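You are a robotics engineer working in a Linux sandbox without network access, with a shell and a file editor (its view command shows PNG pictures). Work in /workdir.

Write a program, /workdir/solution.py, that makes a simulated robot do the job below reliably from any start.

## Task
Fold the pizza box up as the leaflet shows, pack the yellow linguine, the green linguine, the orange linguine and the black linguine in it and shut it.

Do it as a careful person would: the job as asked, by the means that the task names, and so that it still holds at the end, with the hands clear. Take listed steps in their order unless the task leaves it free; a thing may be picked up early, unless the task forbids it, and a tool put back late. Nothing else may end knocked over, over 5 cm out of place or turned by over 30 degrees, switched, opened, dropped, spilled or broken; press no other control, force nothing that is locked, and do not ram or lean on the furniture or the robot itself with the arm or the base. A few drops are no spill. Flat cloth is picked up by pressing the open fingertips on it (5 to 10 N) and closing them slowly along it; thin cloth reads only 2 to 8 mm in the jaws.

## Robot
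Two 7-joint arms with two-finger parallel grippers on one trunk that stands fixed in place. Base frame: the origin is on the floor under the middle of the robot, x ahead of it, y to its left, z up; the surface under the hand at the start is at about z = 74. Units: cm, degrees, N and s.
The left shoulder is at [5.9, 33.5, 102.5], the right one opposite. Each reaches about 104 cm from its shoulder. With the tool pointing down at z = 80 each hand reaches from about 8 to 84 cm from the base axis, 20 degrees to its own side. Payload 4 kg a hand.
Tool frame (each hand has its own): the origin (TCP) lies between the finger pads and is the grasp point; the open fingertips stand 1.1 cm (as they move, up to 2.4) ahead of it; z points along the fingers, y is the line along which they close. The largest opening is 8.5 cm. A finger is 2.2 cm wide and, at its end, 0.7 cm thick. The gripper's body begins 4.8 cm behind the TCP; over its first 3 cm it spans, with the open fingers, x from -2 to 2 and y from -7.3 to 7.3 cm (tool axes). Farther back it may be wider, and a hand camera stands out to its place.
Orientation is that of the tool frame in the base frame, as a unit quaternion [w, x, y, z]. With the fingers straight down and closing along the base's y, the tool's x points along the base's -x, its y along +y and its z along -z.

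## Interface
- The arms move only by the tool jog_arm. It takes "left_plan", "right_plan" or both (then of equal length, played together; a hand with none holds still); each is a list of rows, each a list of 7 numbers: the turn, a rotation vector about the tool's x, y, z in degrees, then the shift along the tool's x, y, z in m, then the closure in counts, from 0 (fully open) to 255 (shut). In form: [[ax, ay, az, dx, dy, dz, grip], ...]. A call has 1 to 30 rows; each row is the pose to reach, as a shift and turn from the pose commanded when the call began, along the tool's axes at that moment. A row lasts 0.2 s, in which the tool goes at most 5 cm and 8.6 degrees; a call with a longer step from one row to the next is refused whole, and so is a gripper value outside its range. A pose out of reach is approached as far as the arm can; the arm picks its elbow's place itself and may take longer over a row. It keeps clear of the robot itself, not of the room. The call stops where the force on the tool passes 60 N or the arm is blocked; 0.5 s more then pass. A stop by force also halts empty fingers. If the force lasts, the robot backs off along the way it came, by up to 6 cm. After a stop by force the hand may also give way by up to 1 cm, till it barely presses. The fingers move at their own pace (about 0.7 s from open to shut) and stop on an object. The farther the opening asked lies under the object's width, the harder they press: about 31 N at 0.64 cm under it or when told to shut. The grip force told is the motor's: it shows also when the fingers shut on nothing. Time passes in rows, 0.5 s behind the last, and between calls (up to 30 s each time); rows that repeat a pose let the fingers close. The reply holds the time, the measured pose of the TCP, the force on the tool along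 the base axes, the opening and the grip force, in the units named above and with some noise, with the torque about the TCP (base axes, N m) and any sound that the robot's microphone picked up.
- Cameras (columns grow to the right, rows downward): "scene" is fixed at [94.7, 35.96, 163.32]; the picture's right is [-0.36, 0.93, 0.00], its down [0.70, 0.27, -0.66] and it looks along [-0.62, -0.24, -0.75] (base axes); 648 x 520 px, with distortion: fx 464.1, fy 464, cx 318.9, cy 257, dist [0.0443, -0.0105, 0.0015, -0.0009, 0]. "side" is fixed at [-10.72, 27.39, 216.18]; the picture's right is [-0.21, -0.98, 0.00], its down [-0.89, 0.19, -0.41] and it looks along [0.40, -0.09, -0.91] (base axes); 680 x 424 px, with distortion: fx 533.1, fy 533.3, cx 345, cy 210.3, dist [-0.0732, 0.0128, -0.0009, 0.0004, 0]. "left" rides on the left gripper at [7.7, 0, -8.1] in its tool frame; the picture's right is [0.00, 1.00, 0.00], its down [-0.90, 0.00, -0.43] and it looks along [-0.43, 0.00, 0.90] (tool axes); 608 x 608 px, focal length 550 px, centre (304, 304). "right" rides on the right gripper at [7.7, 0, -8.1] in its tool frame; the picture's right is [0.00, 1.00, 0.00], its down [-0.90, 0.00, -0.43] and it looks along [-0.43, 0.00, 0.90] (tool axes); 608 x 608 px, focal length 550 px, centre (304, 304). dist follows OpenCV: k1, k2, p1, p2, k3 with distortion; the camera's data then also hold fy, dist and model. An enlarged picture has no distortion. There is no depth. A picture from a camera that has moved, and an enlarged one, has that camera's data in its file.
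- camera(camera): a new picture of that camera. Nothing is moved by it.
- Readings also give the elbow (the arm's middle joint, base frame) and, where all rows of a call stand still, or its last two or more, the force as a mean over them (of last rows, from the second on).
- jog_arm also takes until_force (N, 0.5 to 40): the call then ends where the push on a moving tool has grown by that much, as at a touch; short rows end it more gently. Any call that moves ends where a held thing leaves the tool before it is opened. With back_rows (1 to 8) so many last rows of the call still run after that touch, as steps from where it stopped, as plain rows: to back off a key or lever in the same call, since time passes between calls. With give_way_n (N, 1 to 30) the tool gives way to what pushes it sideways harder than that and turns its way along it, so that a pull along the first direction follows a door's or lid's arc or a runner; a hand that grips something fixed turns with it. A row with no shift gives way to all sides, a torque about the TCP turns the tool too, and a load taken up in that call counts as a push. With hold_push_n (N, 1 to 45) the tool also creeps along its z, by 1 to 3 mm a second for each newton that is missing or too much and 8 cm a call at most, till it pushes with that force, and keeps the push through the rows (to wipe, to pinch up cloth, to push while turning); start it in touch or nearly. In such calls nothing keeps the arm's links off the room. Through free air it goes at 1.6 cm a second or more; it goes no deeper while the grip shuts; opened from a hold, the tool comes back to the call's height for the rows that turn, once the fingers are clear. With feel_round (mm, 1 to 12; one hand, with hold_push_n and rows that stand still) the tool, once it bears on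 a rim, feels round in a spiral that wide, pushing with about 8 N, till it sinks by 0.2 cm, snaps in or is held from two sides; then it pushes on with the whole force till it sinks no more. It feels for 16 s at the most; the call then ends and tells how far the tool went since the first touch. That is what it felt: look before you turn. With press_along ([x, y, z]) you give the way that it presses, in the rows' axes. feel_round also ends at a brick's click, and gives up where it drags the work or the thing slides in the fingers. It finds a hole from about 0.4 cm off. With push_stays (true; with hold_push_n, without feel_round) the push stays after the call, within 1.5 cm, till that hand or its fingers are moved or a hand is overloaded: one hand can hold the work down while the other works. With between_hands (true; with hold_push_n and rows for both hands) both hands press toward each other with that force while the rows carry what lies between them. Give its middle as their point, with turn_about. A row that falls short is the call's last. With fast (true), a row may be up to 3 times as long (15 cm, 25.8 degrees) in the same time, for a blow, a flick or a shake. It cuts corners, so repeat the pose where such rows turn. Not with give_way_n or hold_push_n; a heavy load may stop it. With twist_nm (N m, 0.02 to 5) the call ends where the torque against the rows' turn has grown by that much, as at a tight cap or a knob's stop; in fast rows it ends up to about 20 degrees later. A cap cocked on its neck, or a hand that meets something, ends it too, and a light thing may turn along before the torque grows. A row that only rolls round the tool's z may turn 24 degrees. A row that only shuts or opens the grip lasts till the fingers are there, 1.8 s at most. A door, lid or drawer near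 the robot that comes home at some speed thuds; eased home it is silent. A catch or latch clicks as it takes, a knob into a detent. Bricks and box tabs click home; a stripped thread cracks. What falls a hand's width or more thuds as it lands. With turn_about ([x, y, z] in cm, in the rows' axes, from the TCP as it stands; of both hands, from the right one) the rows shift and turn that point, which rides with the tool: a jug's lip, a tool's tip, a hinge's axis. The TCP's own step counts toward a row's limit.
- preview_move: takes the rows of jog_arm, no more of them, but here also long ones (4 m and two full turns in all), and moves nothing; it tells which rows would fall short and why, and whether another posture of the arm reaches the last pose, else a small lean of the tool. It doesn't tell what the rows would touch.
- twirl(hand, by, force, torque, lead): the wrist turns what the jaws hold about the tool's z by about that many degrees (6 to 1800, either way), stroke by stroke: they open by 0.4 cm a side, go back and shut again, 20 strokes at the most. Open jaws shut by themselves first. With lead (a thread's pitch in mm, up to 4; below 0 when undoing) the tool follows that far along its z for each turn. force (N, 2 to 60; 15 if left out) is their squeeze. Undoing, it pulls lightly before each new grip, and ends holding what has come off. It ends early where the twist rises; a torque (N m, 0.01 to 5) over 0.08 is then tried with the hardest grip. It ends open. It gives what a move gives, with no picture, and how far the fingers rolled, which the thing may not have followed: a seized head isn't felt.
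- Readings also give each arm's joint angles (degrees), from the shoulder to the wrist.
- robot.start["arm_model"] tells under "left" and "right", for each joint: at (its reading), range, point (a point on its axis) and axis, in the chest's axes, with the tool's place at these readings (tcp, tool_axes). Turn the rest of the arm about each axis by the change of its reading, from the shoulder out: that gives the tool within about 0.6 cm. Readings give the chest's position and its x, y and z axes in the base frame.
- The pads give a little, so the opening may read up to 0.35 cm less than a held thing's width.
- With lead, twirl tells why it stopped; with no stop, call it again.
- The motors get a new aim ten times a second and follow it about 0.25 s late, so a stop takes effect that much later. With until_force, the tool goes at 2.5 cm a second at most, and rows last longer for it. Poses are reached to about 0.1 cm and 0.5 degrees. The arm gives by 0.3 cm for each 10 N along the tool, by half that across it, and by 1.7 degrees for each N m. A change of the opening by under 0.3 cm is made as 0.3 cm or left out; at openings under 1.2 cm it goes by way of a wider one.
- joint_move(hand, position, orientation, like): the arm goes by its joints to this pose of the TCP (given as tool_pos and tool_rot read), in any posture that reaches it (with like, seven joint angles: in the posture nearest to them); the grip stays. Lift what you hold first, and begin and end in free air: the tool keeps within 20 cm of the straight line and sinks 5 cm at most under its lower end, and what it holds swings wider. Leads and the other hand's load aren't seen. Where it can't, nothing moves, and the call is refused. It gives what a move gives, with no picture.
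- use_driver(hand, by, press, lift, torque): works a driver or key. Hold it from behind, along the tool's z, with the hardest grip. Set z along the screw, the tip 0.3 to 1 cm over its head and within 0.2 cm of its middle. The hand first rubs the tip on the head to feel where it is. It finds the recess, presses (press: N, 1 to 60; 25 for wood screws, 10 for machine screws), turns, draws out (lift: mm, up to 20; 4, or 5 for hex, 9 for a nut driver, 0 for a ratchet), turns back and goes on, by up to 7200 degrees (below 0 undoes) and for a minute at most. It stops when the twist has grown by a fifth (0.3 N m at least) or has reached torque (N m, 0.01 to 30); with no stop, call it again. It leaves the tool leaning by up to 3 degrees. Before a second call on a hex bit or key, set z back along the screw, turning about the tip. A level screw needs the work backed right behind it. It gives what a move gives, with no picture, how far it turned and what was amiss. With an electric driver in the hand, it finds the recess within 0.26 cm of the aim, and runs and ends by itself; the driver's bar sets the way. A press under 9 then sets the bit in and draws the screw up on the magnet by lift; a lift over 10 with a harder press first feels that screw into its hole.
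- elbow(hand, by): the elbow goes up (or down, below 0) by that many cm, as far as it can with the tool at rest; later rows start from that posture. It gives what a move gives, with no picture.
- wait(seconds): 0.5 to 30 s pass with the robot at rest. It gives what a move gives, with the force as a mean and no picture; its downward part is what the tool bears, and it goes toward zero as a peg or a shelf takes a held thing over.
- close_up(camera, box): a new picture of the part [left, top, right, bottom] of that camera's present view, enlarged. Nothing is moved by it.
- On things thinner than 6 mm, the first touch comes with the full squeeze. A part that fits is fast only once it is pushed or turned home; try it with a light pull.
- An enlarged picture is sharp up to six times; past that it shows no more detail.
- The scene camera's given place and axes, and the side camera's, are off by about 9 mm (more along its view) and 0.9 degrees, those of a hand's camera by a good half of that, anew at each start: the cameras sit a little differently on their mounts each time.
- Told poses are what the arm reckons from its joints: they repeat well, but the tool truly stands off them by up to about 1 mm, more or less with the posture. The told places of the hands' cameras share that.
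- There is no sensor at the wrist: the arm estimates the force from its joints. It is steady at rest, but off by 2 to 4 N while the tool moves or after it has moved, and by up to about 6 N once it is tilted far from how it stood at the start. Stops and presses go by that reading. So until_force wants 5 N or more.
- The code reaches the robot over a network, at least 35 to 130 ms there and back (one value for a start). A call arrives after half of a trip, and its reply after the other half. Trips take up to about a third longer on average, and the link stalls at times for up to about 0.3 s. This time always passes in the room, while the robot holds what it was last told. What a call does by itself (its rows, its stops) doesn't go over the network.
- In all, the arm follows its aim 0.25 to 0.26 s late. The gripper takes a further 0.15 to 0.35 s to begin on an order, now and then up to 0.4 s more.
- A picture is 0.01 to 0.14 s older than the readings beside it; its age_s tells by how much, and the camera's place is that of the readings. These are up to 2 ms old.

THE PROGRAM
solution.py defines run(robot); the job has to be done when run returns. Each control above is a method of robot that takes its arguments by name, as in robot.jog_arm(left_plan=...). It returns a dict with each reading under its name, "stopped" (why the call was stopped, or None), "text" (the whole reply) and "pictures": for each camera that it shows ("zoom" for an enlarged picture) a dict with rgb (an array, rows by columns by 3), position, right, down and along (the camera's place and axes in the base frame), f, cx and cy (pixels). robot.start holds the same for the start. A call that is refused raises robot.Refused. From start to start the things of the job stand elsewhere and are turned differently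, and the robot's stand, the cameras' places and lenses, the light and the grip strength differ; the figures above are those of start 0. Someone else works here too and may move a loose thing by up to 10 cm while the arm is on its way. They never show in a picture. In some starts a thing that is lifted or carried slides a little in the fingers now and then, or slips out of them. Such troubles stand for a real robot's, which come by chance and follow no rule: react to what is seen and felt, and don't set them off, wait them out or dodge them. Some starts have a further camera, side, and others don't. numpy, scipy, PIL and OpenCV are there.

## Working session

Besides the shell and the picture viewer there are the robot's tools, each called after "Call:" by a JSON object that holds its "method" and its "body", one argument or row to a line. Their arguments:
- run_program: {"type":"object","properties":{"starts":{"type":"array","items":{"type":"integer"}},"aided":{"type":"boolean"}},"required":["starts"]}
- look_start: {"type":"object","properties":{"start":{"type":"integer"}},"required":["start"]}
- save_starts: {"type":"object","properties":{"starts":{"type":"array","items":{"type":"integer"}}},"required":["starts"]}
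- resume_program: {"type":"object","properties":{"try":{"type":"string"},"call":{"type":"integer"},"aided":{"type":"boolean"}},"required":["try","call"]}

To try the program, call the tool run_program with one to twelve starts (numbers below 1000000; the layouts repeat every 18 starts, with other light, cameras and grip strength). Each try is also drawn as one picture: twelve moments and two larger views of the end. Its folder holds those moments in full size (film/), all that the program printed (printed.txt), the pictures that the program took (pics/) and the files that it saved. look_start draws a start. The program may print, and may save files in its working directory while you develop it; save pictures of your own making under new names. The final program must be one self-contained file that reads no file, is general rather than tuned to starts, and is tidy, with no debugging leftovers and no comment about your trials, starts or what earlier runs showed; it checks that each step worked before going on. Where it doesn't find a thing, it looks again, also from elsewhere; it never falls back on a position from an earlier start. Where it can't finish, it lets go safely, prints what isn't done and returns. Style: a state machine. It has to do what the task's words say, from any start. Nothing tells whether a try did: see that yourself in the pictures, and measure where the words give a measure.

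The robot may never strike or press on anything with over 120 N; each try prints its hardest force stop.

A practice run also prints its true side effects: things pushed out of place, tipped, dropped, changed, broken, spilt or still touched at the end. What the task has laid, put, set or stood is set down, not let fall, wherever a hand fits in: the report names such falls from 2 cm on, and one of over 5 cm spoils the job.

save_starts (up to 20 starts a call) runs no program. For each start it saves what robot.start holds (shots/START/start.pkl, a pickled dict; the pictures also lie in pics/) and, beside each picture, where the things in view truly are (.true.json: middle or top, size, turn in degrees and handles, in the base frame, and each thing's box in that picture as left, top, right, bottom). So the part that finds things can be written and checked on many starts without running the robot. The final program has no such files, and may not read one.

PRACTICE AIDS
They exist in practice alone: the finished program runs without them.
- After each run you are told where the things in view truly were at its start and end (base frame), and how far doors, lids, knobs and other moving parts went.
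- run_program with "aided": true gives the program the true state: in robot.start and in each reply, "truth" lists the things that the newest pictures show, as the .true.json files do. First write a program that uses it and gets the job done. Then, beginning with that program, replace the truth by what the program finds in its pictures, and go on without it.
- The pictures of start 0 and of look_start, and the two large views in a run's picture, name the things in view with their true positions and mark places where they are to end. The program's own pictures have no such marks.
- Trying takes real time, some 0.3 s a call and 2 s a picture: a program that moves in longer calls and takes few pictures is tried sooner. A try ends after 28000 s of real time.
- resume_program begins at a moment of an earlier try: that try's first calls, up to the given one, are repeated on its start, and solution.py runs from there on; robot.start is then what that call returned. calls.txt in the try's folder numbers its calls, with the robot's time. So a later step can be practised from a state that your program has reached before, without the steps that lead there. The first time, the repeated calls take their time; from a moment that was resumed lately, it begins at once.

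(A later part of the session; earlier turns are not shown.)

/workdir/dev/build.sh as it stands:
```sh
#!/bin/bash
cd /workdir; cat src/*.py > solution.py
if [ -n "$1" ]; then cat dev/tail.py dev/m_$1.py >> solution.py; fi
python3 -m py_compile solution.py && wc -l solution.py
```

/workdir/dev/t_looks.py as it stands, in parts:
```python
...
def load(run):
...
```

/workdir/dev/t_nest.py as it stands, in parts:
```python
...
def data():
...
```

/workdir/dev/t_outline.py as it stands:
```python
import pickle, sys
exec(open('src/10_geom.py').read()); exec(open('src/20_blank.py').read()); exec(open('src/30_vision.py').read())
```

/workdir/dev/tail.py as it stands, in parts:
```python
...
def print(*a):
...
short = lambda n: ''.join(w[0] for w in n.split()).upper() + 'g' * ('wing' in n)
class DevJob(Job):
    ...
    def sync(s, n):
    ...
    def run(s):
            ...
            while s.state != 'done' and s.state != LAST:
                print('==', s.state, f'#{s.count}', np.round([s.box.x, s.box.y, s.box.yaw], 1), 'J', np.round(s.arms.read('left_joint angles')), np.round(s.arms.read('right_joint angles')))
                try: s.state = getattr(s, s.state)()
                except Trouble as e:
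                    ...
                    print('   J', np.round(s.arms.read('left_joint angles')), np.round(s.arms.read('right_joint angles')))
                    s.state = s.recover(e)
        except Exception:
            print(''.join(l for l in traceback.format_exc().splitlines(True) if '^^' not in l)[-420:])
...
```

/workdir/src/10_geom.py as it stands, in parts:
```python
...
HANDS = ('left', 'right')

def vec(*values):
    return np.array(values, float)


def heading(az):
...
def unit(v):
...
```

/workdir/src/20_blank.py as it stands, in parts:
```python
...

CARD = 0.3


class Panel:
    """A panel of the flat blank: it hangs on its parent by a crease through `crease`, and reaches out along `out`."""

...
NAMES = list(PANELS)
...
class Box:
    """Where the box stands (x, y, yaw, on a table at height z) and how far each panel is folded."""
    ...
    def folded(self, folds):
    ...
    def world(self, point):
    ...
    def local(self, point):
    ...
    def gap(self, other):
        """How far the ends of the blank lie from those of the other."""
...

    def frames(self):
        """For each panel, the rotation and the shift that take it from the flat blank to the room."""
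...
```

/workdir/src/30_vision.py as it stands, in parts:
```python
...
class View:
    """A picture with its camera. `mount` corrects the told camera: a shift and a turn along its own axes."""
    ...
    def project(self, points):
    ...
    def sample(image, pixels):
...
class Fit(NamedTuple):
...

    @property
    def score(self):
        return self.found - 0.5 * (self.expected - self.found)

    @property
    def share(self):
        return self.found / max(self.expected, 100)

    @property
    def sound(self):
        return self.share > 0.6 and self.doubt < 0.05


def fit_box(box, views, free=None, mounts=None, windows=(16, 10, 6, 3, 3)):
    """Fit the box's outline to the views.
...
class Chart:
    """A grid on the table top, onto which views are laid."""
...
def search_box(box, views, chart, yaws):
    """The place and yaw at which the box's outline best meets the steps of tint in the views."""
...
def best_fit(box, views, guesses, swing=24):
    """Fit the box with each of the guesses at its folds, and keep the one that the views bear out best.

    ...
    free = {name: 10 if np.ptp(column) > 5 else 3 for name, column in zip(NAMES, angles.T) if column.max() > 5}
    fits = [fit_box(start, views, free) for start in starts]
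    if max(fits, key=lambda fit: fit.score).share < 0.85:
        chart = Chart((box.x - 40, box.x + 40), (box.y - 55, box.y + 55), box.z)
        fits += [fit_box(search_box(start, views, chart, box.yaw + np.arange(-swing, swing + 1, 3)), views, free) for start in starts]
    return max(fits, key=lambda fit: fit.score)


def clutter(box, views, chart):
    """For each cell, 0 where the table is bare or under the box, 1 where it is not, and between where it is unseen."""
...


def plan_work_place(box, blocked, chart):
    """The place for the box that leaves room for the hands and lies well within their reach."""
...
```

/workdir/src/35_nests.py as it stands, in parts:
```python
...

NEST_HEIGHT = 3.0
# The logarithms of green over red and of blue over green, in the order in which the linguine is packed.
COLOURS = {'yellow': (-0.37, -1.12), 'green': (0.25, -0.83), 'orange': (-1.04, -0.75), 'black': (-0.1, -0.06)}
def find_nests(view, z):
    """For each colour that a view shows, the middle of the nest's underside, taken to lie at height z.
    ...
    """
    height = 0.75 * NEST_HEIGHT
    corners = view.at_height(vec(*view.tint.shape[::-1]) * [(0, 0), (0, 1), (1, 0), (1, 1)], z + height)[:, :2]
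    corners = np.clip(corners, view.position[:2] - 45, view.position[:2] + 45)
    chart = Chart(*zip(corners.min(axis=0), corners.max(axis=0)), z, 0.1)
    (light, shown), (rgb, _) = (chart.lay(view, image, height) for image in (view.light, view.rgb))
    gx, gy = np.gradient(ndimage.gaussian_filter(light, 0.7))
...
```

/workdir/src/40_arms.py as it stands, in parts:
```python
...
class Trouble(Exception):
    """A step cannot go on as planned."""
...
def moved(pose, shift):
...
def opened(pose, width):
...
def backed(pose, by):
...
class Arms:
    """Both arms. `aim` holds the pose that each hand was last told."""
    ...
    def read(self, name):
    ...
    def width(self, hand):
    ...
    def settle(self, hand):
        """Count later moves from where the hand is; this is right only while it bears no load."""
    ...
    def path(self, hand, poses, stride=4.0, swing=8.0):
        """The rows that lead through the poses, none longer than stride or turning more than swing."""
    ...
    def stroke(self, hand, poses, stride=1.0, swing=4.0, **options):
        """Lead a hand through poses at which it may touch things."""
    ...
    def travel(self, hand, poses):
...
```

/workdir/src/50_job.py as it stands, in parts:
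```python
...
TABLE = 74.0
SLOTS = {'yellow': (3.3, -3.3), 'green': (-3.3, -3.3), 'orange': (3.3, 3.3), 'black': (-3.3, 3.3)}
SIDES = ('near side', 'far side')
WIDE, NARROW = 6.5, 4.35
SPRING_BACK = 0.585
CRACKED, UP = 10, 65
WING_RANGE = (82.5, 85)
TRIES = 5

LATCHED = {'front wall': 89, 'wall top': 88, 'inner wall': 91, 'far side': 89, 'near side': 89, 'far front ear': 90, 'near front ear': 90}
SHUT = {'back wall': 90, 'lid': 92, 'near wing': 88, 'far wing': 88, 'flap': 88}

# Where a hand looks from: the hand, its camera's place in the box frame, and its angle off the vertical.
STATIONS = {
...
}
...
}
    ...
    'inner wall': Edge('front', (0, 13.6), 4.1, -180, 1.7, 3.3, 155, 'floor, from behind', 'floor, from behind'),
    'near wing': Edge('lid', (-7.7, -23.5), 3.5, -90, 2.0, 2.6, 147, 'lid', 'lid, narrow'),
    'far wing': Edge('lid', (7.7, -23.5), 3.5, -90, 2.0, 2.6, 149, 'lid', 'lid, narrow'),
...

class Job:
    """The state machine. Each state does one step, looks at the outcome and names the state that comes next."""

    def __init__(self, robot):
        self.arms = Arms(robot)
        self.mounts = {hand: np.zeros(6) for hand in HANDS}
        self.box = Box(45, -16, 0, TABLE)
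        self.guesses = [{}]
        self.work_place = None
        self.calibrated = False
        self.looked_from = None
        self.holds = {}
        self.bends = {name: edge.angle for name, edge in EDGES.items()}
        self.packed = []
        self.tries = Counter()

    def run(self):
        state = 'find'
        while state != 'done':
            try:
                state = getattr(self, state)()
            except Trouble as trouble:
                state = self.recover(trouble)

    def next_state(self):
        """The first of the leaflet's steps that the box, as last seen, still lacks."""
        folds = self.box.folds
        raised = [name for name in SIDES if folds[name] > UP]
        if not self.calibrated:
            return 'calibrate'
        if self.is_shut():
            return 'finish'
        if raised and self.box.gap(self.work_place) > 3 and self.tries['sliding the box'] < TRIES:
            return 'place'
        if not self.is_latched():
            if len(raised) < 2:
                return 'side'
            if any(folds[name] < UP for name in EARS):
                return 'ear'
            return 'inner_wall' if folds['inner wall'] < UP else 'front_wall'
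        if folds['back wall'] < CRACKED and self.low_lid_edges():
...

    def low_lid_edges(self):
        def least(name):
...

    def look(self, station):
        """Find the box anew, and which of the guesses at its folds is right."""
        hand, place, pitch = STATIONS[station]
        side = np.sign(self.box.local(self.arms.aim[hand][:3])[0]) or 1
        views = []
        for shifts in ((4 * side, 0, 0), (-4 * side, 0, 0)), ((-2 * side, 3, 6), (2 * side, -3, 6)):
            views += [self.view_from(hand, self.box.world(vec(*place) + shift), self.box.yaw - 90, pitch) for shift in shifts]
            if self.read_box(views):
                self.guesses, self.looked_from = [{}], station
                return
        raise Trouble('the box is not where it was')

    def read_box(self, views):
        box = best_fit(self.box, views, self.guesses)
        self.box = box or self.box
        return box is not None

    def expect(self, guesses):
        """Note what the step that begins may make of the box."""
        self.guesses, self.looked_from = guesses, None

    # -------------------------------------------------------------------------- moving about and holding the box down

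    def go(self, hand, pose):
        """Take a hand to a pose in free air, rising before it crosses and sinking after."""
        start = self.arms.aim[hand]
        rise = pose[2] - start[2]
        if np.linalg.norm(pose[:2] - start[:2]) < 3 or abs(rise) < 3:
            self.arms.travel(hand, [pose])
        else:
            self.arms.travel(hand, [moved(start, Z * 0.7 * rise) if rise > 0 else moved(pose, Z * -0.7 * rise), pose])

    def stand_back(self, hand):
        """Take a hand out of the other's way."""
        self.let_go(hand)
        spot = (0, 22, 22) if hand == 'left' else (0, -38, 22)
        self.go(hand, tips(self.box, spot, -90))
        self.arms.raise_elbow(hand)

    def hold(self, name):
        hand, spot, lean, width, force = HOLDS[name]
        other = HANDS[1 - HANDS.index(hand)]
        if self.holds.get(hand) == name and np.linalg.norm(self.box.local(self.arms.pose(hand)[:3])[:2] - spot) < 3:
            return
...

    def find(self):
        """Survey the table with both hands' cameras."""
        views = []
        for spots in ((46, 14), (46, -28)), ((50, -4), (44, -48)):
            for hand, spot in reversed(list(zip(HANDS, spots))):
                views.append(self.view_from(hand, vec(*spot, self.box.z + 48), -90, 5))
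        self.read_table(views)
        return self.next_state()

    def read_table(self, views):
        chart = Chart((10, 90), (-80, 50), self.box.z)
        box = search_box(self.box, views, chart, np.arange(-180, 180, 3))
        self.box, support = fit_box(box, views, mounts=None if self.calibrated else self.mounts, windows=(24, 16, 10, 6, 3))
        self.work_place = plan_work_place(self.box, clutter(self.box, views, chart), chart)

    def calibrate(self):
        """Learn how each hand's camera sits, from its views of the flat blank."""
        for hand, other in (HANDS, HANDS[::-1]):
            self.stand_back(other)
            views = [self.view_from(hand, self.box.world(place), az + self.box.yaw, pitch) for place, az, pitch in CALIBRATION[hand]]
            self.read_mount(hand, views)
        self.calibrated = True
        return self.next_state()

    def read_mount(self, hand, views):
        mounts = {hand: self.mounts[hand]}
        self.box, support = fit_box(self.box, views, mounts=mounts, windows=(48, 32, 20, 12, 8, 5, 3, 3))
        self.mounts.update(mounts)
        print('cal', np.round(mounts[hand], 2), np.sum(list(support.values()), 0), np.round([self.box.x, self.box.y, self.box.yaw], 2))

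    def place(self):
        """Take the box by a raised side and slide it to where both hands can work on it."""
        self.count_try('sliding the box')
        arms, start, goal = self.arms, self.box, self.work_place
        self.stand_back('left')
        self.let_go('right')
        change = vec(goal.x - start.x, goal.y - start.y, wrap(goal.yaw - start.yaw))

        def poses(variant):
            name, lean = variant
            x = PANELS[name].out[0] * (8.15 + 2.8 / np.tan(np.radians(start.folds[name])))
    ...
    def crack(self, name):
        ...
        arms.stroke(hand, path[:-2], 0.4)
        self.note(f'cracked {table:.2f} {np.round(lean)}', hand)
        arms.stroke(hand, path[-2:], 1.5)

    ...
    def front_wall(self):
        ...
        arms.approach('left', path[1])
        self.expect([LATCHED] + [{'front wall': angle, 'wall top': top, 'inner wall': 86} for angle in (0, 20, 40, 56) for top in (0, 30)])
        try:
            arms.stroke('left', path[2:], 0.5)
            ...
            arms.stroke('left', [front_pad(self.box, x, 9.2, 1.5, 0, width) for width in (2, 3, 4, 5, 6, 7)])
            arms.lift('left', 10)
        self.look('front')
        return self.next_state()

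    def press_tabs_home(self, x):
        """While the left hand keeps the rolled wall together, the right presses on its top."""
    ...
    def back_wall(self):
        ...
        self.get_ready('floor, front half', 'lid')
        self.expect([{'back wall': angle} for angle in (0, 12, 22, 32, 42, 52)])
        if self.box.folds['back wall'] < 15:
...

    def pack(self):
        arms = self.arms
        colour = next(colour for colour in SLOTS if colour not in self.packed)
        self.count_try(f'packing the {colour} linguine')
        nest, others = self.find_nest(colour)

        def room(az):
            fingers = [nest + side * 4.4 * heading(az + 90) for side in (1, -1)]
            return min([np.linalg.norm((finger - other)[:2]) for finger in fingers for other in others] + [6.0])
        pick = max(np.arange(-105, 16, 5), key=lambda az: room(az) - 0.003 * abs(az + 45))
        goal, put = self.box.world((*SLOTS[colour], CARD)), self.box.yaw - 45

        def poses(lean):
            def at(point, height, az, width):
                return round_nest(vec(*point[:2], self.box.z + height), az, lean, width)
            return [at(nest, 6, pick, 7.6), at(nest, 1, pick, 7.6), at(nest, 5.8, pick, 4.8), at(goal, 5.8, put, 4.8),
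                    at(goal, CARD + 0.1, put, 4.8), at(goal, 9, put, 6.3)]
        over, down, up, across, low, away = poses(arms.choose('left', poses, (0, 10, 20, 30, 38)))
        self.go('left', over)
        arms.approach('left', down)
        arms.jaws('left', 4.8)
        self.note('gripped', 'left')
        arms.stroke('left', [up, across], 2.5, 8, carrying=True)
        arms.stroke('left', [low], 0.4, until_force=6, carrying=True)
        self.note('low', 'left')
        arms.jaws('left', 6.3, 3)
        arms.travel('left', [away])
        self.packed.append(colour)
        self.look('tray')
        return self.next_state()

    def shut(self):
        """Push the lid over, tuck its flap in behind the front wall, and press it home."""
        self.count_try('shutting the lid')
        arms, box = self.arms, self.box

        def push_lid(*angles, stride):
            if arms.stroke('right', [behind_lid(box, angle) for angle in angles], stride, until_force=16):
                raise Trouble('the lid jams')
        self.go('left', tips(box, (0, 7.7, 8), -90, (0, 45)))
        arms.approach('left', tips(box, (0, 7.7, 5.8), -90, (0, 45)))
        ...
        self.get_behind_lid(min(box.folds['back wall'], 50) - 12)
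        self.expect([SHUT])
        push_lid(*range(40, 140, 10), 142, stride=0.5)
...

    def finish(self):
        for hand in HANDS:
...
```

View /workdir/m.jpg

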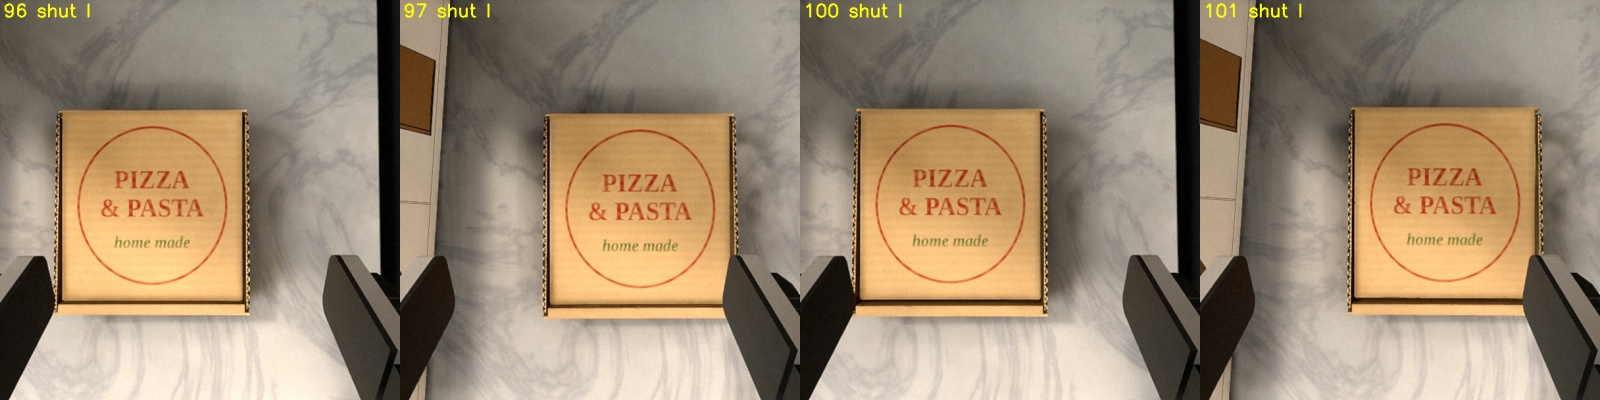

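```bash
cd /workdir && python3 - <<'E'
def sub(path, old, new, n=1):
    s=open(path).read(); assert s.count(old)>=1, (path, old[:60]); assert n==0 or s.count(old)==n, (old[:60], s.count(old)); open(path,'w').write(s.replace(old,new))
B='src/20_blank.py'; V='src/30_vision.py'; N='src/35_nests.py'; J='src/50_job.py'; A='src/40_arms.py'
sub(B,"CARD = 0.3\n","""CARD = 0.3
WALL_HEIGHT = 4.6
CRACKED, UP = 10, 65
LATCHED = {'front wall': 89, 'wall top': 88, 'inner wall': 91, 'far side': 89, 'near side': 89, 'far front ear': 90, 'near front ear': 90}
""")
sub(B,"    def frames(self):","""    @property
    def latched(self):
        return self.folds['front wall'] > 80 and self.folds['wall top'] > UP

    @property
    def lid_angle(self):
        \"\"\"How far the lid has come over: 180 when it lies level on the tray.\"\"\"
        return self.folds['back wall'] + self.folds['lid']

    def frames(self):""")
sub(V,"""    fits = [fit_box(start, views, free) for start in starts]
""","""
    def fit(start):
        return fit_box(start, views, {name: free[name] for name in free if not (start.latched and name in LATCHED)})
    fits = [fit(start) for start in starts]
""")
sub(V,"fits += [fit_box(search_box(start, views, chart, box.yaw + np.arange(-swing, swing + 1, 3)), views, free) for start in starts]","fits += [fit(search_box(start, views, chart, box.yaw + np.arange(-swing, swing + 1, 3))) for start in starts]")
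sub(V,"max(fits, key=lambda fit: fit.score)","max(fits, key=Fit.score)",2)
sub(V,"    @property\n    def score(self):","    def score(self):")
sub(V,"def clutter(",'''def lid_gape(box, views):
    """How steeply the lid rises toward the front, from its print as two views show it; None if they don't match."""
    x, along = np.meshgrid(np.arange(-7, 7, 0.12), np.arange(1, 15, 0.12))
    prints = [cv2.GaussianBlur(view.light, (0, 0), 1.2) - cv2.GaussianBlur(view.light, (0, 0), 6) for view in views]

    def match(slope, rise):
        points = box.world(np.stack([x, along * np.cos(np.radians(slope)) - 8.6,
                                     along * np.sin(np.radians(slope)) + WALL_HEIGHT + rise], axis=-1))
        pixels = [view.project(points) for view in views]
        a, b = (View.sample(image, at) for image, at in zip(prints, pixels))
        free = np.all([view.sample(view.free, at) > 0.99 for view, at in zip(views, pixels)], axis=0)
        return float(unit(a[free]) @ unit(b[free]))
    likeness, slope = max((match(slope, rise), slope) for slope in range(-8, 40) for rise in np.arange(-0.8, 0.9, 0.2))
    return slope if likeness > 0.6 else None


def clutter(''')
open(N,'a').write('''

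def locate_nests(views, z):
    """The nests that two views from the same height show. They stand at height z unless they are seen well above it."""
    first, second = (find_nests(view, z) for view in views)
    nests = {**first, **second}
    baseline, midway = (views[1].position - views[0].position)[:2], (views[0].position + views[1].position) / 2
    for colour in first.keys() & second.keys():
        middle = (first[colour] + second[colour]) / 2
        shift = max((first[colour] - second[colour])[:2] @ baseline / max(baseline @ baseline, 9), 0)
        rise = (midway - middle - Z * RING_HEIGHT) * shift / (1 + shift)
        nests[colour] = middle + rise if rise[2] > 1.8 else middle
    return nests
''')
sub(N,"NEST_HEIGHT = 3.0\n","NEST_RADIUS, RING_HEIGHT = 2.65, 2.25\n")
sub(N,"    height = 0.75 * NEST_HEIGHT\n","")
sub(N,"z + height)","z + RING_HEIGHT)"); sub(N,"image, height)","image, RING_HEIGHT)")

sub(J,"""SLOTS = {'yellow': (3.3, -3.3), 'green': (-3.3, -3.3), 'orange': (3.3, 3.3), 'black': (-3.3, 3.3)}
""","""BOARD = 1.0
SLOTS = np.array([(3.3, -3.3), (-3.3, -3.3), (3.3, 3.3), (-3.3, 3.3)])
NEST_GRIP, CARRY_HEIGHT = 4.8, 5.5
""")
sub(J,"CRACKED, UP = 10, 65\n","")
sub(J,"""LATCHED = {'front wall': 89, 'wall top': 88, 'inner wall': 91, 'far side': 89, 'near side': 89, 'far front ear': 90, 'near front ear': 90}
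SHUT = {'back wall': 90, 'lid': 92, 'near wing': 88, 'far wing': 88, 'flap': 88}
""","""LID_STATES = [{'back wall': wall, 'lid': lid} for wall, lid in ((90, 91), (85, 76), (78, 62), (54, 54), (45, 30), (40, 0))]

# The spots over which the hands look for the box, and those over which the left hand looks for a nest.
SURVEYS = ((((46, 14), (46, -28)), ((50, -4), (44, -48))), (((34, 6), (32, -34)), ((60, 4), (58, -34))))
NEST_SURVEY = ((46, 22), (46, 0), (32, 34), (62, 26), (46, 48), (32, -14), (60, -10), (44, -30))
""")
sub(J,"'near wing': Edge('lid', (-7.7, -23.5), 3.5, -90, 2.0, 2.6, 147,","'near wing': Edge('lid', (-7.7, -23.5), 3.5, -90, 2.0, 2.6, 146,")
s=open(J).read()
a=s.index("class Job:"); b=s.index("    def low_lid_edges(self):")
s=s[:a]+'''class Job:
    """The state machine. Each state does one step, looks at the outcome and names the state that comes next."""

    def __init__(self, robot):
        self.arms = Arms(robot)
        self.mounts = {hand: np.zeros(6) for hand in HANDS}
        self.box = Box(45, -16, 0, TABLE)
        self.guesses = [{}]
        self.work_place = None
        self.calibrated = False
        self.station, self.looked_from = 'sides', None
        self.holds = {}
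        self.bends = {name: edge.angle for name, edge in EDGES.items()}
        self.nests, self.in_tray = {}, {}
        self.way_back = []
        self.tries = Counter()

    def run(self):
        state = 'find'
        while state != 'done':
            try:
                state = getattr(self, state)()
            except Trouble as trouble:
                print(f'{state}: {trouble}')
                state = 'recover'
            except GiveUp as reason:
                print(f'giving up: {reason}')
                state = 'finish'

    def next_state(self):
        """The first of the leaflet's steps that the box, as last seen, still lacks."""
        folds = self.box.folds
        raised = [name for name in SIDES if folds[name] > UP]
        if not self.calibrated:
            return 'calibrate'
        if self.is_shut():
            return 'finish'
        if raised and self.box.gap(self.work_place) > 3 and self.box.lid_angle < 60 and self.tries['sliding the box'] < TRIES:
            return 'place'
        if not self.box.latched:
            if len(raised) < 2:
                return 'side'
            if any(folds[name] < UP for name in EARS):
                return 'ear'
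            return 'inner_wall' if folds['inner wall'] < UP else 'front_wall'
        if folds['back wall'] < CRACKED and self.low_lid_edges():
            return 'lid_edge'
        if folds['back wall'] < 30:
            return 'back_wall'
        return 'pack' if self.unpacked() else 'shut'

    def is_shut(self):
        return self.box.lid_angle > 177

    def unpacked(self):
        """The colours that are not yet in the tray, or lie there in the way of the others or of the lid."""
        def lies_well(colour):
            x, y, z = np.abs(self.in_tray[colour])
            return z < 1 and (min(x, y) > 2.4 or len(self.in_tray) == len(COLOURS) or self.tries[f'packing the {colour} linguine'] > 2)
        return [colour for colour in COLOURS if colour not in self.in_tray or not lies_well(colour)]

'''+s[b:]
a=s.index("    def look(self, station):"); b=s.index("    # -------------------------------------------------------------------------- moving about")
s=s[:a]+'''    def look(self, station):
        """Find the box anew, and which of the guesses at its folds is right."""
        hand, place, pitch = STATIONS[station]
        side = np.sign(self.box.local(self.arms.aim[hand][:3])[0]) or 1
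        self.station, views = station, []
        for shifts in ((4 * side, 0, 0), (-4 * side, 0, 0)), ((-2 * side, 3, 6), (2 * side, -3, 6)):
            views += [self.view_from(hand, self.box.world(vec(*place) + shift), self.box.yaw - 90, pitch) for shift in shifts]
            if self.read_box(views):
                self.guesses, self.looked_from = [{}], station
                if station == 'tray':
                    self.read_tray(views[:2])
                return
        raise Trouble('the box is not where it was')

    def read_box(self, views):
        fit = best_fit(self.box, views, self.guesses)
        if fit.sound:
            self.box = fit.box
        return fit.sound

    def read_tray(self, views):
        """Measure the lid where it covers the tray, and else see which nests lie in it."""
        if self.box.lid_angle > 125:
            gape = lid_gape(self.box, views)
            self.box = self.box.folded({'lid': (140 if gape is None else 180 - gape) - self.box.folds['back wall']})
        elif self.box.lid_angle < 60:
            nests = locate_nests(views, self.box.z + CARD)
            self.nests.update(nests)
            self.in_tray = {colour: at for colour, at in zip(nests, map(self.box.local, nests.values())) if np.abs(at[:2]).max() < 6.2}

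    def expect(self, guesses, station=None):
        """Note what the step that begins may make of the box, and from where that is best seen."""
        self.guesses, self.station, self.looked_from = guesses, station or self.station, None

    def find_nest(self, colour):
        """Look at a nest from straight above, having searched the table for it if need be."""
        z, spots = self.box.z + BOARD, list(NEST_SURVEY)
        while colour in self.nests or spots:
            if colour in self.nests:
                above = vec(*self.nests.pop(colour)[:2], z + 28)
                self.nests.update(locate_nests([self.view_from('left', above + X * dx, -90, 0) for dx in (4, -4)], z))
                if colour in self.nests:
                    return self.nests[colour]
            else:
                self.nests.update(find_nests(self.view_from('left', vec(*spots.pop(0), z + 47), -90, 0), z))
        raise Trouble(f'the {colour} linguine is not to be seen')

'''+s[b:]
a=s.index("    def find(self):"); b=s.index("    def place(self):")
s=s[:a]+'''    def find(self):
        """Survey the table with both hands' cameras, and from other places too if the box is not found."""
        views = []
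        for survey in SURVEYS:
            for spots in survey:
                views += [self.view_from(hand, vec(*spot, self.box.z + 48), -90, 5) for hand, spot in zip(HANDS[::-1], spots[::-1])]
            if self.read_table(views):
                break
        else:
            raise Trouble('the box is not to be seen')
        if self.calibrated:
            self.stand_back(other_hand(STATIONS[self.station][0]))
            self.look(self.station)
        return self.next_state()

    def read_table(self, views):
        chart = Chart((10, 90), (-80, 50), self.box.z)
        yaws = self.box.yaw + np.arange(-45, 46, 3) if self.calibrated else np.arange(-180, 180, 3)
        mounts = None if self.calibrated else dict(self.mounts)
        fit = max((fit_box(search_box(self.box.folded(guess), views, chart, yaws), views, mounts=mounts, windows=(24, 16, 10, 6, 3))
                   for guess in self.guesses), key=Fit.score)
        self.note(f'survey {fit.found}/{fit.expected} {fit.doubt:.3f}')
        if fit.share < 0.45:
            return False
        self.box = fit.box.folded(self.box.folds)
        self.mounts.update(mounts or {})
        self.work_place = self.work_place or plan_work_place(fit.box, clutter(fit.box, views, chart), chart)
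        return True

    def calibrate(self):
        """Learn how each hand's camera sits, from its views of the flat blank."""
        for hand in HANDS:
            self.stand_back(other_hand(hand))
            views = [self.view_from(hand, self.box.world(place), az + self.box.yaw, pitch) for place, az, pitch in CALIBRATION[hand]]
            mounts = {hand: self.mounts[hand]}
            fit = fit_box(self.box, views, mounts=mounts, windows=(48, 32, 20, 12, 8, 5, 3, 3))
            self.note(f'cal {np.round(mounts[hand], 2)} {fit.found}/{fit.expected} {fit.doubt:.3f}')
            if not fit.sound:
                raise Trouble(f'the views of the {hand} hand do not agree')
            self.box, self.mounts[hand] = fit.box, mounts[hand]
        self.calibrated = True
        return self.next_state()

'''+s[b:]
a=s.index("    def pack(self):"); b=s.index("    def shut(self):")
s=s[:a]+'''    def pack(self):
        """Take the next nest and set it down in a free corner of the tray."""
        arms, colour = self.arms, self.unpacked()[0]
        self.count_try(f'packing the {colour} linguine', 8)
        nest = self.find_nest(colour)
        others = [base for name, base in self.nests.items() if name != colour]
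        taken = [at[:2] for name, at in self.in_tray.items() if name != colour]
        slot = max(SLOTS, key=lambda slot: min([np.linalg.norm(slot - at) for at in taken] + [5.5]))
        goal, pick, put = self.box.world((*slot, CARD + 0.1)), jaw_heading(nest, others, self.box), self.box.yaw - 45
        height = max(self.box.z + CARRY_HEIGHT, nest[2] + 1)

        def poses(lean):
            def at(point, z, az, width):
                return round_nest(vec(*point[:2], z), az, lean, width)
            return [at(nest, nest[2] + 5, pick, 7.6), at(nest, nest[2], pick, 7.6), at(nest, height, pick, NEST_GRIP),
                    at(goal, height, put, NEST_GRIP), at(goal, goal[2], put, NEST_GRIP), at(goal, goal[2] + 9, put, 6.3)]
        over, down, up, across, low, away = poses(arms.choose('left', poses, (0, 10, 20, 30, 38)))
        self.go('left', over)
        seen = find_nests(self.view('left'), nest[2])
        self.note(f'{colour} {np.round(nest, 1)} {np.round(seen.get(colour, nest * 0) - nest, 1)}')
        if colour not in seen or np.linalg.norm(seen[colour] - nest) > 1.5:
            self.nests.update(seen)
            return 'pack'
        arms.approach('left', down)
        arms.jaws('left', NEST_GRIP)
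        self.note('gripped', 'left')
        if not NEST_GRIP + 0.12 < arms.width('left') < 6:
            arms.jaws('left', 7.6)
            raise Trouble(f'the jaws missed the {colour} linguine')
        self.way_back = [up, opened(down, NEST_GRIP)]
        arms.stroke('left', [up, across], 2.5, 8, carrying=True, until_force=None)
        if arms.stroke('left', [low], 0.4, until_force=6, carrying=True) and arms.aim['left'][2] > low[2] + 2.2:
            raise Trouble(f'something is in the way of the {colour} linguine')
        self.note('low', 'left')
        self.way_back = []
        arms.jaws('left', 6.3, 3)
        arms.travel('left', [away])
        self.look('tray')
        return self.next_state()

'''.replace(", until_force=None","")+s[b:]
a=s.index("    def finish(self):")
s=s[:a]+'''    # -------------------------------------------------------------------------- getting clear

    def put_back(self):
        """Set a nest that is still in the jaws down where it was taken."""
        arms, way, self.way_back = self.arms, self.way_back, []
        if way and arms.width('left') > NEST_GRIP + 0.12:
            arms.stroke('left', [moved(arms.aim['left'], Z * max(way[0][2] - arms.aim['left'][2], 0)), way[0]], 2.5, 8)
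            arms.stroke('left', way[1:], 0.4, until_force=6)
            arms.jaws('left', 7.6)

    def clear_hands(self):
        """Let go of everything, and draw each hand out the way its fingers point."""
        arms = self.arms
        self.put_back()
        for hand in sorted(HANDS, key=self.holds.__contains__):
            self.let_go(hand)
            arms.settle(hand)
            if 0.12 < arms.width(hand) < 3:
                arms.jaws(hand, arms.width(hand) + 2.5)
            if arms.aim[hand][2] < self.box.z + 22:
                arms.stroke(hand, [arms.within_reach(hand, backed(arms.aim[hand], 7))], 1.5)
                arms.travel(hand, [moved(arms.aim[hand], Z * max(self.box.z + 26 - arms.aim[hand][2], 0))])

    def recover(self):
        self.count_try('starting over after a mishap', 15)
        self.clear_hands()
        return 'find'

    def finish(self):
        """Take the hands clear, and tell what is left undone."""
        try:
            self.clear_hands()
        except Trouble as trouble:
            print(f'the hands may not be clear: {trouble}')
        undone = [f'the {colour} linguine is not packed' for colour in self.unpacked()]
        if not self.box.latched or self.box.folds['back wall'] < 30:
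            undone.insert(0, 'the box is not folded up')
        if not self.is_shut():
            undone.append('the box is not shut')
        print('; '.join(undone) or 'the box is folded up, packed and shut')
        return 'done'


def run(robot):
    Job(robot).run()
'''
s=s.replace("""        other = HANDS[1 - HANDS.index(hand)]
""","""        other = other_hand(hand)
""")
s=s.replace("class Job:",'''def jaw_heading(nest, others, box):
    """The camera's heading at which the fingers, round a nest, keep farthest from the other nests and the tray's walls."""
    def room(az):
        fingers = [nest + side * 4.4 * heading(az + 90) for side in (1, -1)]
        return min([np.linalg.norm((finger - other)[:2]) - NEST_RADIUS for finger in fingers for other in others]
                   + [abs(np.abs(box.local(finger)[:2]).max() - 8.2) for finger in fingers] + [3.3])
    return max(np.arange(-135, 31, 5), key=lambda az: room(az) - 0.004 * abs(az + 45))


class GiveUp(Exception):
    """The job cannot be finished."""


class Job:''')
open(J,'w').write(s)
sub(J,"""        self.note(f'cracked {table:.2f} {np.round(lean)}', hand)
""","""        if arms.width(hand) > WIDE + 0.13:
            self.expect([{name: 22}])
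        self.note(f'cracked {table:.2f} {np.round(lean)}', hand)
""")
sub(J,"for angle in (0, 20, 40, 56) for top in (0, 30)])\n","for angle in (0, 20, 40, 56) for top in (0, 30)], 'front')\n        clicks = arms.clicks\n")
sub(J,"""            arms.lift('left', 10)
        self.look('front')
""","""            arms.lift('left', 10)
        if arms.clicks >= clicks + 2:
            self.expect([LATCHED])
        self.look('front')
""")
sub(J,"for angle in (0, 12, 22, 32, 42, 52)])","for angle in (0, 12, 22, 32, 42, 52)], 'tray')")
sub(J,"self.expect([SHUT])","self.expect(LID_STATES, 'tray')")
sub('src/10_geom.py',"def vec(","def other_hand(hand):\n    return HANDS[1 - HANDS.index(hand)]\n\n\ndef vec(")
E
cat > /tmp/q.py <<'E'
import sys; sys.path.insert(0,'/workdir/dev'); from t_looks import *
LID_STATES = [{'back wall': wall, 'lid': lid} for wall, lid in ((90, 91), (85, 76), (78, 62), (54, 54), (45, 30), (40, 0))]
for r,idx in (('051_start36',(96,98,100,104)),('048_start33',(19,))):
    D=load(r)
    for i in idx:
        V=[mk(d) for d in D[i:i+2]]; P=Box(*D[i]['prior']).folded(LATCHED); t0=time.time()
        F=best_fit(P,V,LID_STATES); t1=time.time(); print(r,i,F[1:],round(F.box.folds['back wall']),round(F.box.folds['lid']),lid_gape(F.box,V),D[i+1]['true'][4]['lid'],round(t1-t0,1),round(time.time()-t1,1))
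D=load('051_start36')
for i in (82,86,90,94):
    V=[mk(d) for d in D[i:i+2]]; T=Box(*D[i+1]['true']); print({c:np.round(T.local(p),1).tolist() for c,p in locate_nests(V,74.3).items()},[ (c, np.round(find_nests(V[0],74.3)[c]-find_nests(V[1],74.3)[c],2)[0]) for c in find_nests(V[0],74.3)], np.round(V[1].position-V[0].position,1))
E
OMP_NUM_THREADS=1 python3 /tmp/q.py
```

```text
051_start36 96 (308, 326, np.float64(0.021660982945836276)) 93 91 -2 91.8 1.0 0.7
051_start36 98 (296, 309, np.float64(0.022051080277057215)) 90 91 -2 94.6 1.0 0.7
051_start36 100 (292, 307, np.float64(0.02228027930691167)) 89 91 -2 95.0 0.9 0.6
051_start36 104 (293, 308, np.float64(0.022206338653136943)) 89 91 -1 95.1 0.8 0.5
048_start33 19 (286, 294, np.float64(0.020790938632739592)) 91 91 5 91.8 0.8 0.6
{'black': [3.4, -3.3, 0.3]} [('black', np.float64(0.14))] [-8.1 -0.1  0. ]
{'black': [3.4, -3.3, 0.3], 'orange': [-3.4, -3.4, 0.3]} [('black', np.float64(-0.27)), ('orange', np.float64(-0.17))] [7.9 0.  0. ]
{'black': [3.4, -3.3, 0.3], 'yellow': [3.2, 3.3, 0.3], 'orange': [-3.4, -3.4, 0.3]} [('black', np.float64(0.12)), ('yellow', np.float64(0.12)), ('orange', np.float64(0.02))] [-8.  -0.1 -0. ]
{'yellow': [3.1, 3.3, 0.3], 'black': [3.4, -3.2, 0.3], 'orange': [-3.4, -3.3, 0.3], 'green': [-3.5, 3.1, 0.3]} [('yellow', np.float64(0.0)), ('black', np.float64(-0.3)), ('orange', np.float64(-0.1)), ('green', np.float64(-0.1))] [ 8.   0.2 -0.1]
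```

```bash
cd /workdir && cat > /tmp/q.py <<'E'
import sys; sys.path.insert(0,'/workdir/dev'); from t_looks import *
src=open('/workdir/src/30_vision.py').read(); a=src.index('def lid_gape'); b=src.index('    likeness, slope = max'); exec(src[a:b]+"    return match\n")
for r,i in (('051_start36',96),('051_start36',100),('048_start33',19)):
    D=load(r); V=[mk(d) for d in D[i:i+2]]; P=Box(*D[i]['prior']).folded(LATCHED)
    F=best_fit(P,V,[{'back wall':90,'lid':91}]); m=lid_gape(F.box,V)
    print(r,D[i]['mount'].round(2),[np.round(F.box.local(v.position),1) for v in V])
    for s in range(-8,9,2):
        b=max((m(s,r),r) for r in np.arange(-1.6,1.6,0.05)); print(f'{s}:{b[0]:.2f}@{b[1]:.2f}',end=' ')
    print()
E
OMP_NUM_THREADS=1 python3 /tmp/q.py
```

```text
051_start36 [ 0.15  0.44  0.69 -0.29  0.24 -0.51] [array([-4. ,  0.6, 35.3]), array([ 3.9,  0.4, 35.4])]
-8:0.80@0.65 -6:0.86@0.40 -4:0.90@0.10 -2:0.91@-0.20 0:0.90@-0.50 2:0.86@-0.75 4:0.80@-1.05 6:0.73@-1.30 8:0.66@-1.55 
051_start36 [ 0.15  0.44  0.69 -0.29  0.24 -0.51] [array([-4. ,  0.7, 35.4]), array([ 3.9,  0.6, 35.4])]
-8:0.81@0.60 -6:0.87@0.35 -4:0.91@0.05 -2:0.92@-0.25 0:0.90@-0.50 2:0.86@-0.80 4:0.80@-1.05 6:0.73@-1.30 8:0.65@-1.50 
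048_start33 [0. 0. 0. 0. 0. 0.] [array([-0.2,  5.9, 34. ]), array([ 0.1,  6.1, 34.1])]
-8:0.98@1.55 -6:0.98@1.55 -4:0.99@1.55 -2:0.99@1.55 0:0.99@1.55 2:0.99@1.25 4:0.99@1.00 6:0.99@0.75 8:0.99@0.35 
```

```bash
cd /workdir && cat > dev/m_real.py <<'E'
FIRST, LAST = 'find', 'done'
class TheJob(DevJob):
    def read_box(s, views):
        s.sync(len(views)); P = s.box
        s.data[-1].update(guesses=s.guesses, n=len(views))
        F = best_fit(s.box, views, s.guesses); B = F.box
        if F.sound: s.box = B
        o = f"{'look' if F.sound else 'UNSOUND'} {s.station} v{len(s.data) - 1} {F.found}/{F.expected} d{F.doubt:.3f} mv{B.gap(P):.1f} [" + ' '.join(f'{short(n)}={B.folds[n]:.0f}' for n in NAMES if abs(B.folds[n] - P.folds[n]) > 2.5) + ']'
        if AIDED:
            T = s.tb; at = vec(0, {'sides': -4, 'front': 8, 'lid': -23, 'tray': 0}[s.station], 0); e = T.local(B.world(at)) - at
            bad = [f'{short(n)} {B.folds[n]:.0f}/{s.true_folds[n]:.0f}' for n in NAMES if abs(B.folds[n] - s.true_folds[n]) > 6]
            o += f" {'ERR' if max(abs(e[0]), abs(e[1])) > 0.35 or bad else 'e'} {e[0]:.2f} {e[1]:.2f} {B.yaw - T.yaw:.1f} {' '.join(bad)}"
        s.note(o)
        return F.sound
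    def read_tray(s, views):
        super().read_tray(views); print('tray', f'lid {s.box.lid_angle:.0f}', {c[0]: np.round(p, 1).tolist() for c, p in s.in_tray.items()})
E
python3 - <<'E'
s=open('/workdir/dev/tail.py').read()
s=s.replace("""                    s.state = s.recover(e)
""","""                    s.state = 'recover'
                except GiveUp as e:
                    print('GIVEUP', e); s.state = 'finish'
""")
s=s.replace("""'J', np.round(s.arms.read('left_joint angles')), np.round(s.arms.read('right_joint angles')))
                try:""",""")
                try:""")
open('/workdir/dev/tail.py','w').write(s)
E
cat > dev/sum.sh <<'E'
#!/bin/bash
# short digest of the last (or given) run: states and anomalies
cd /workdir; N=${1:-$(ls runs | tail -1 | cut -d_ -f1)}
for R in runs/${N}_*; do echo "#### $R $(grep '^==' $R/log.txt | awk '{print substr($2,1,2) ($2=="find"?"!":"")}' | uniq -c | awk '{printf "%s%s ", $2, $1}')"
grep -E 'TROUBLE|GIVEUP|UNSOUND|ERR|STOP|Error|File|^the |^end' $R/log.txt | cut -c1-${2:-170} | head -${3:-14}; done
E
chmod +x dev/sum.sh; dev/build.sh real
```

```text
1636 solution.py
```

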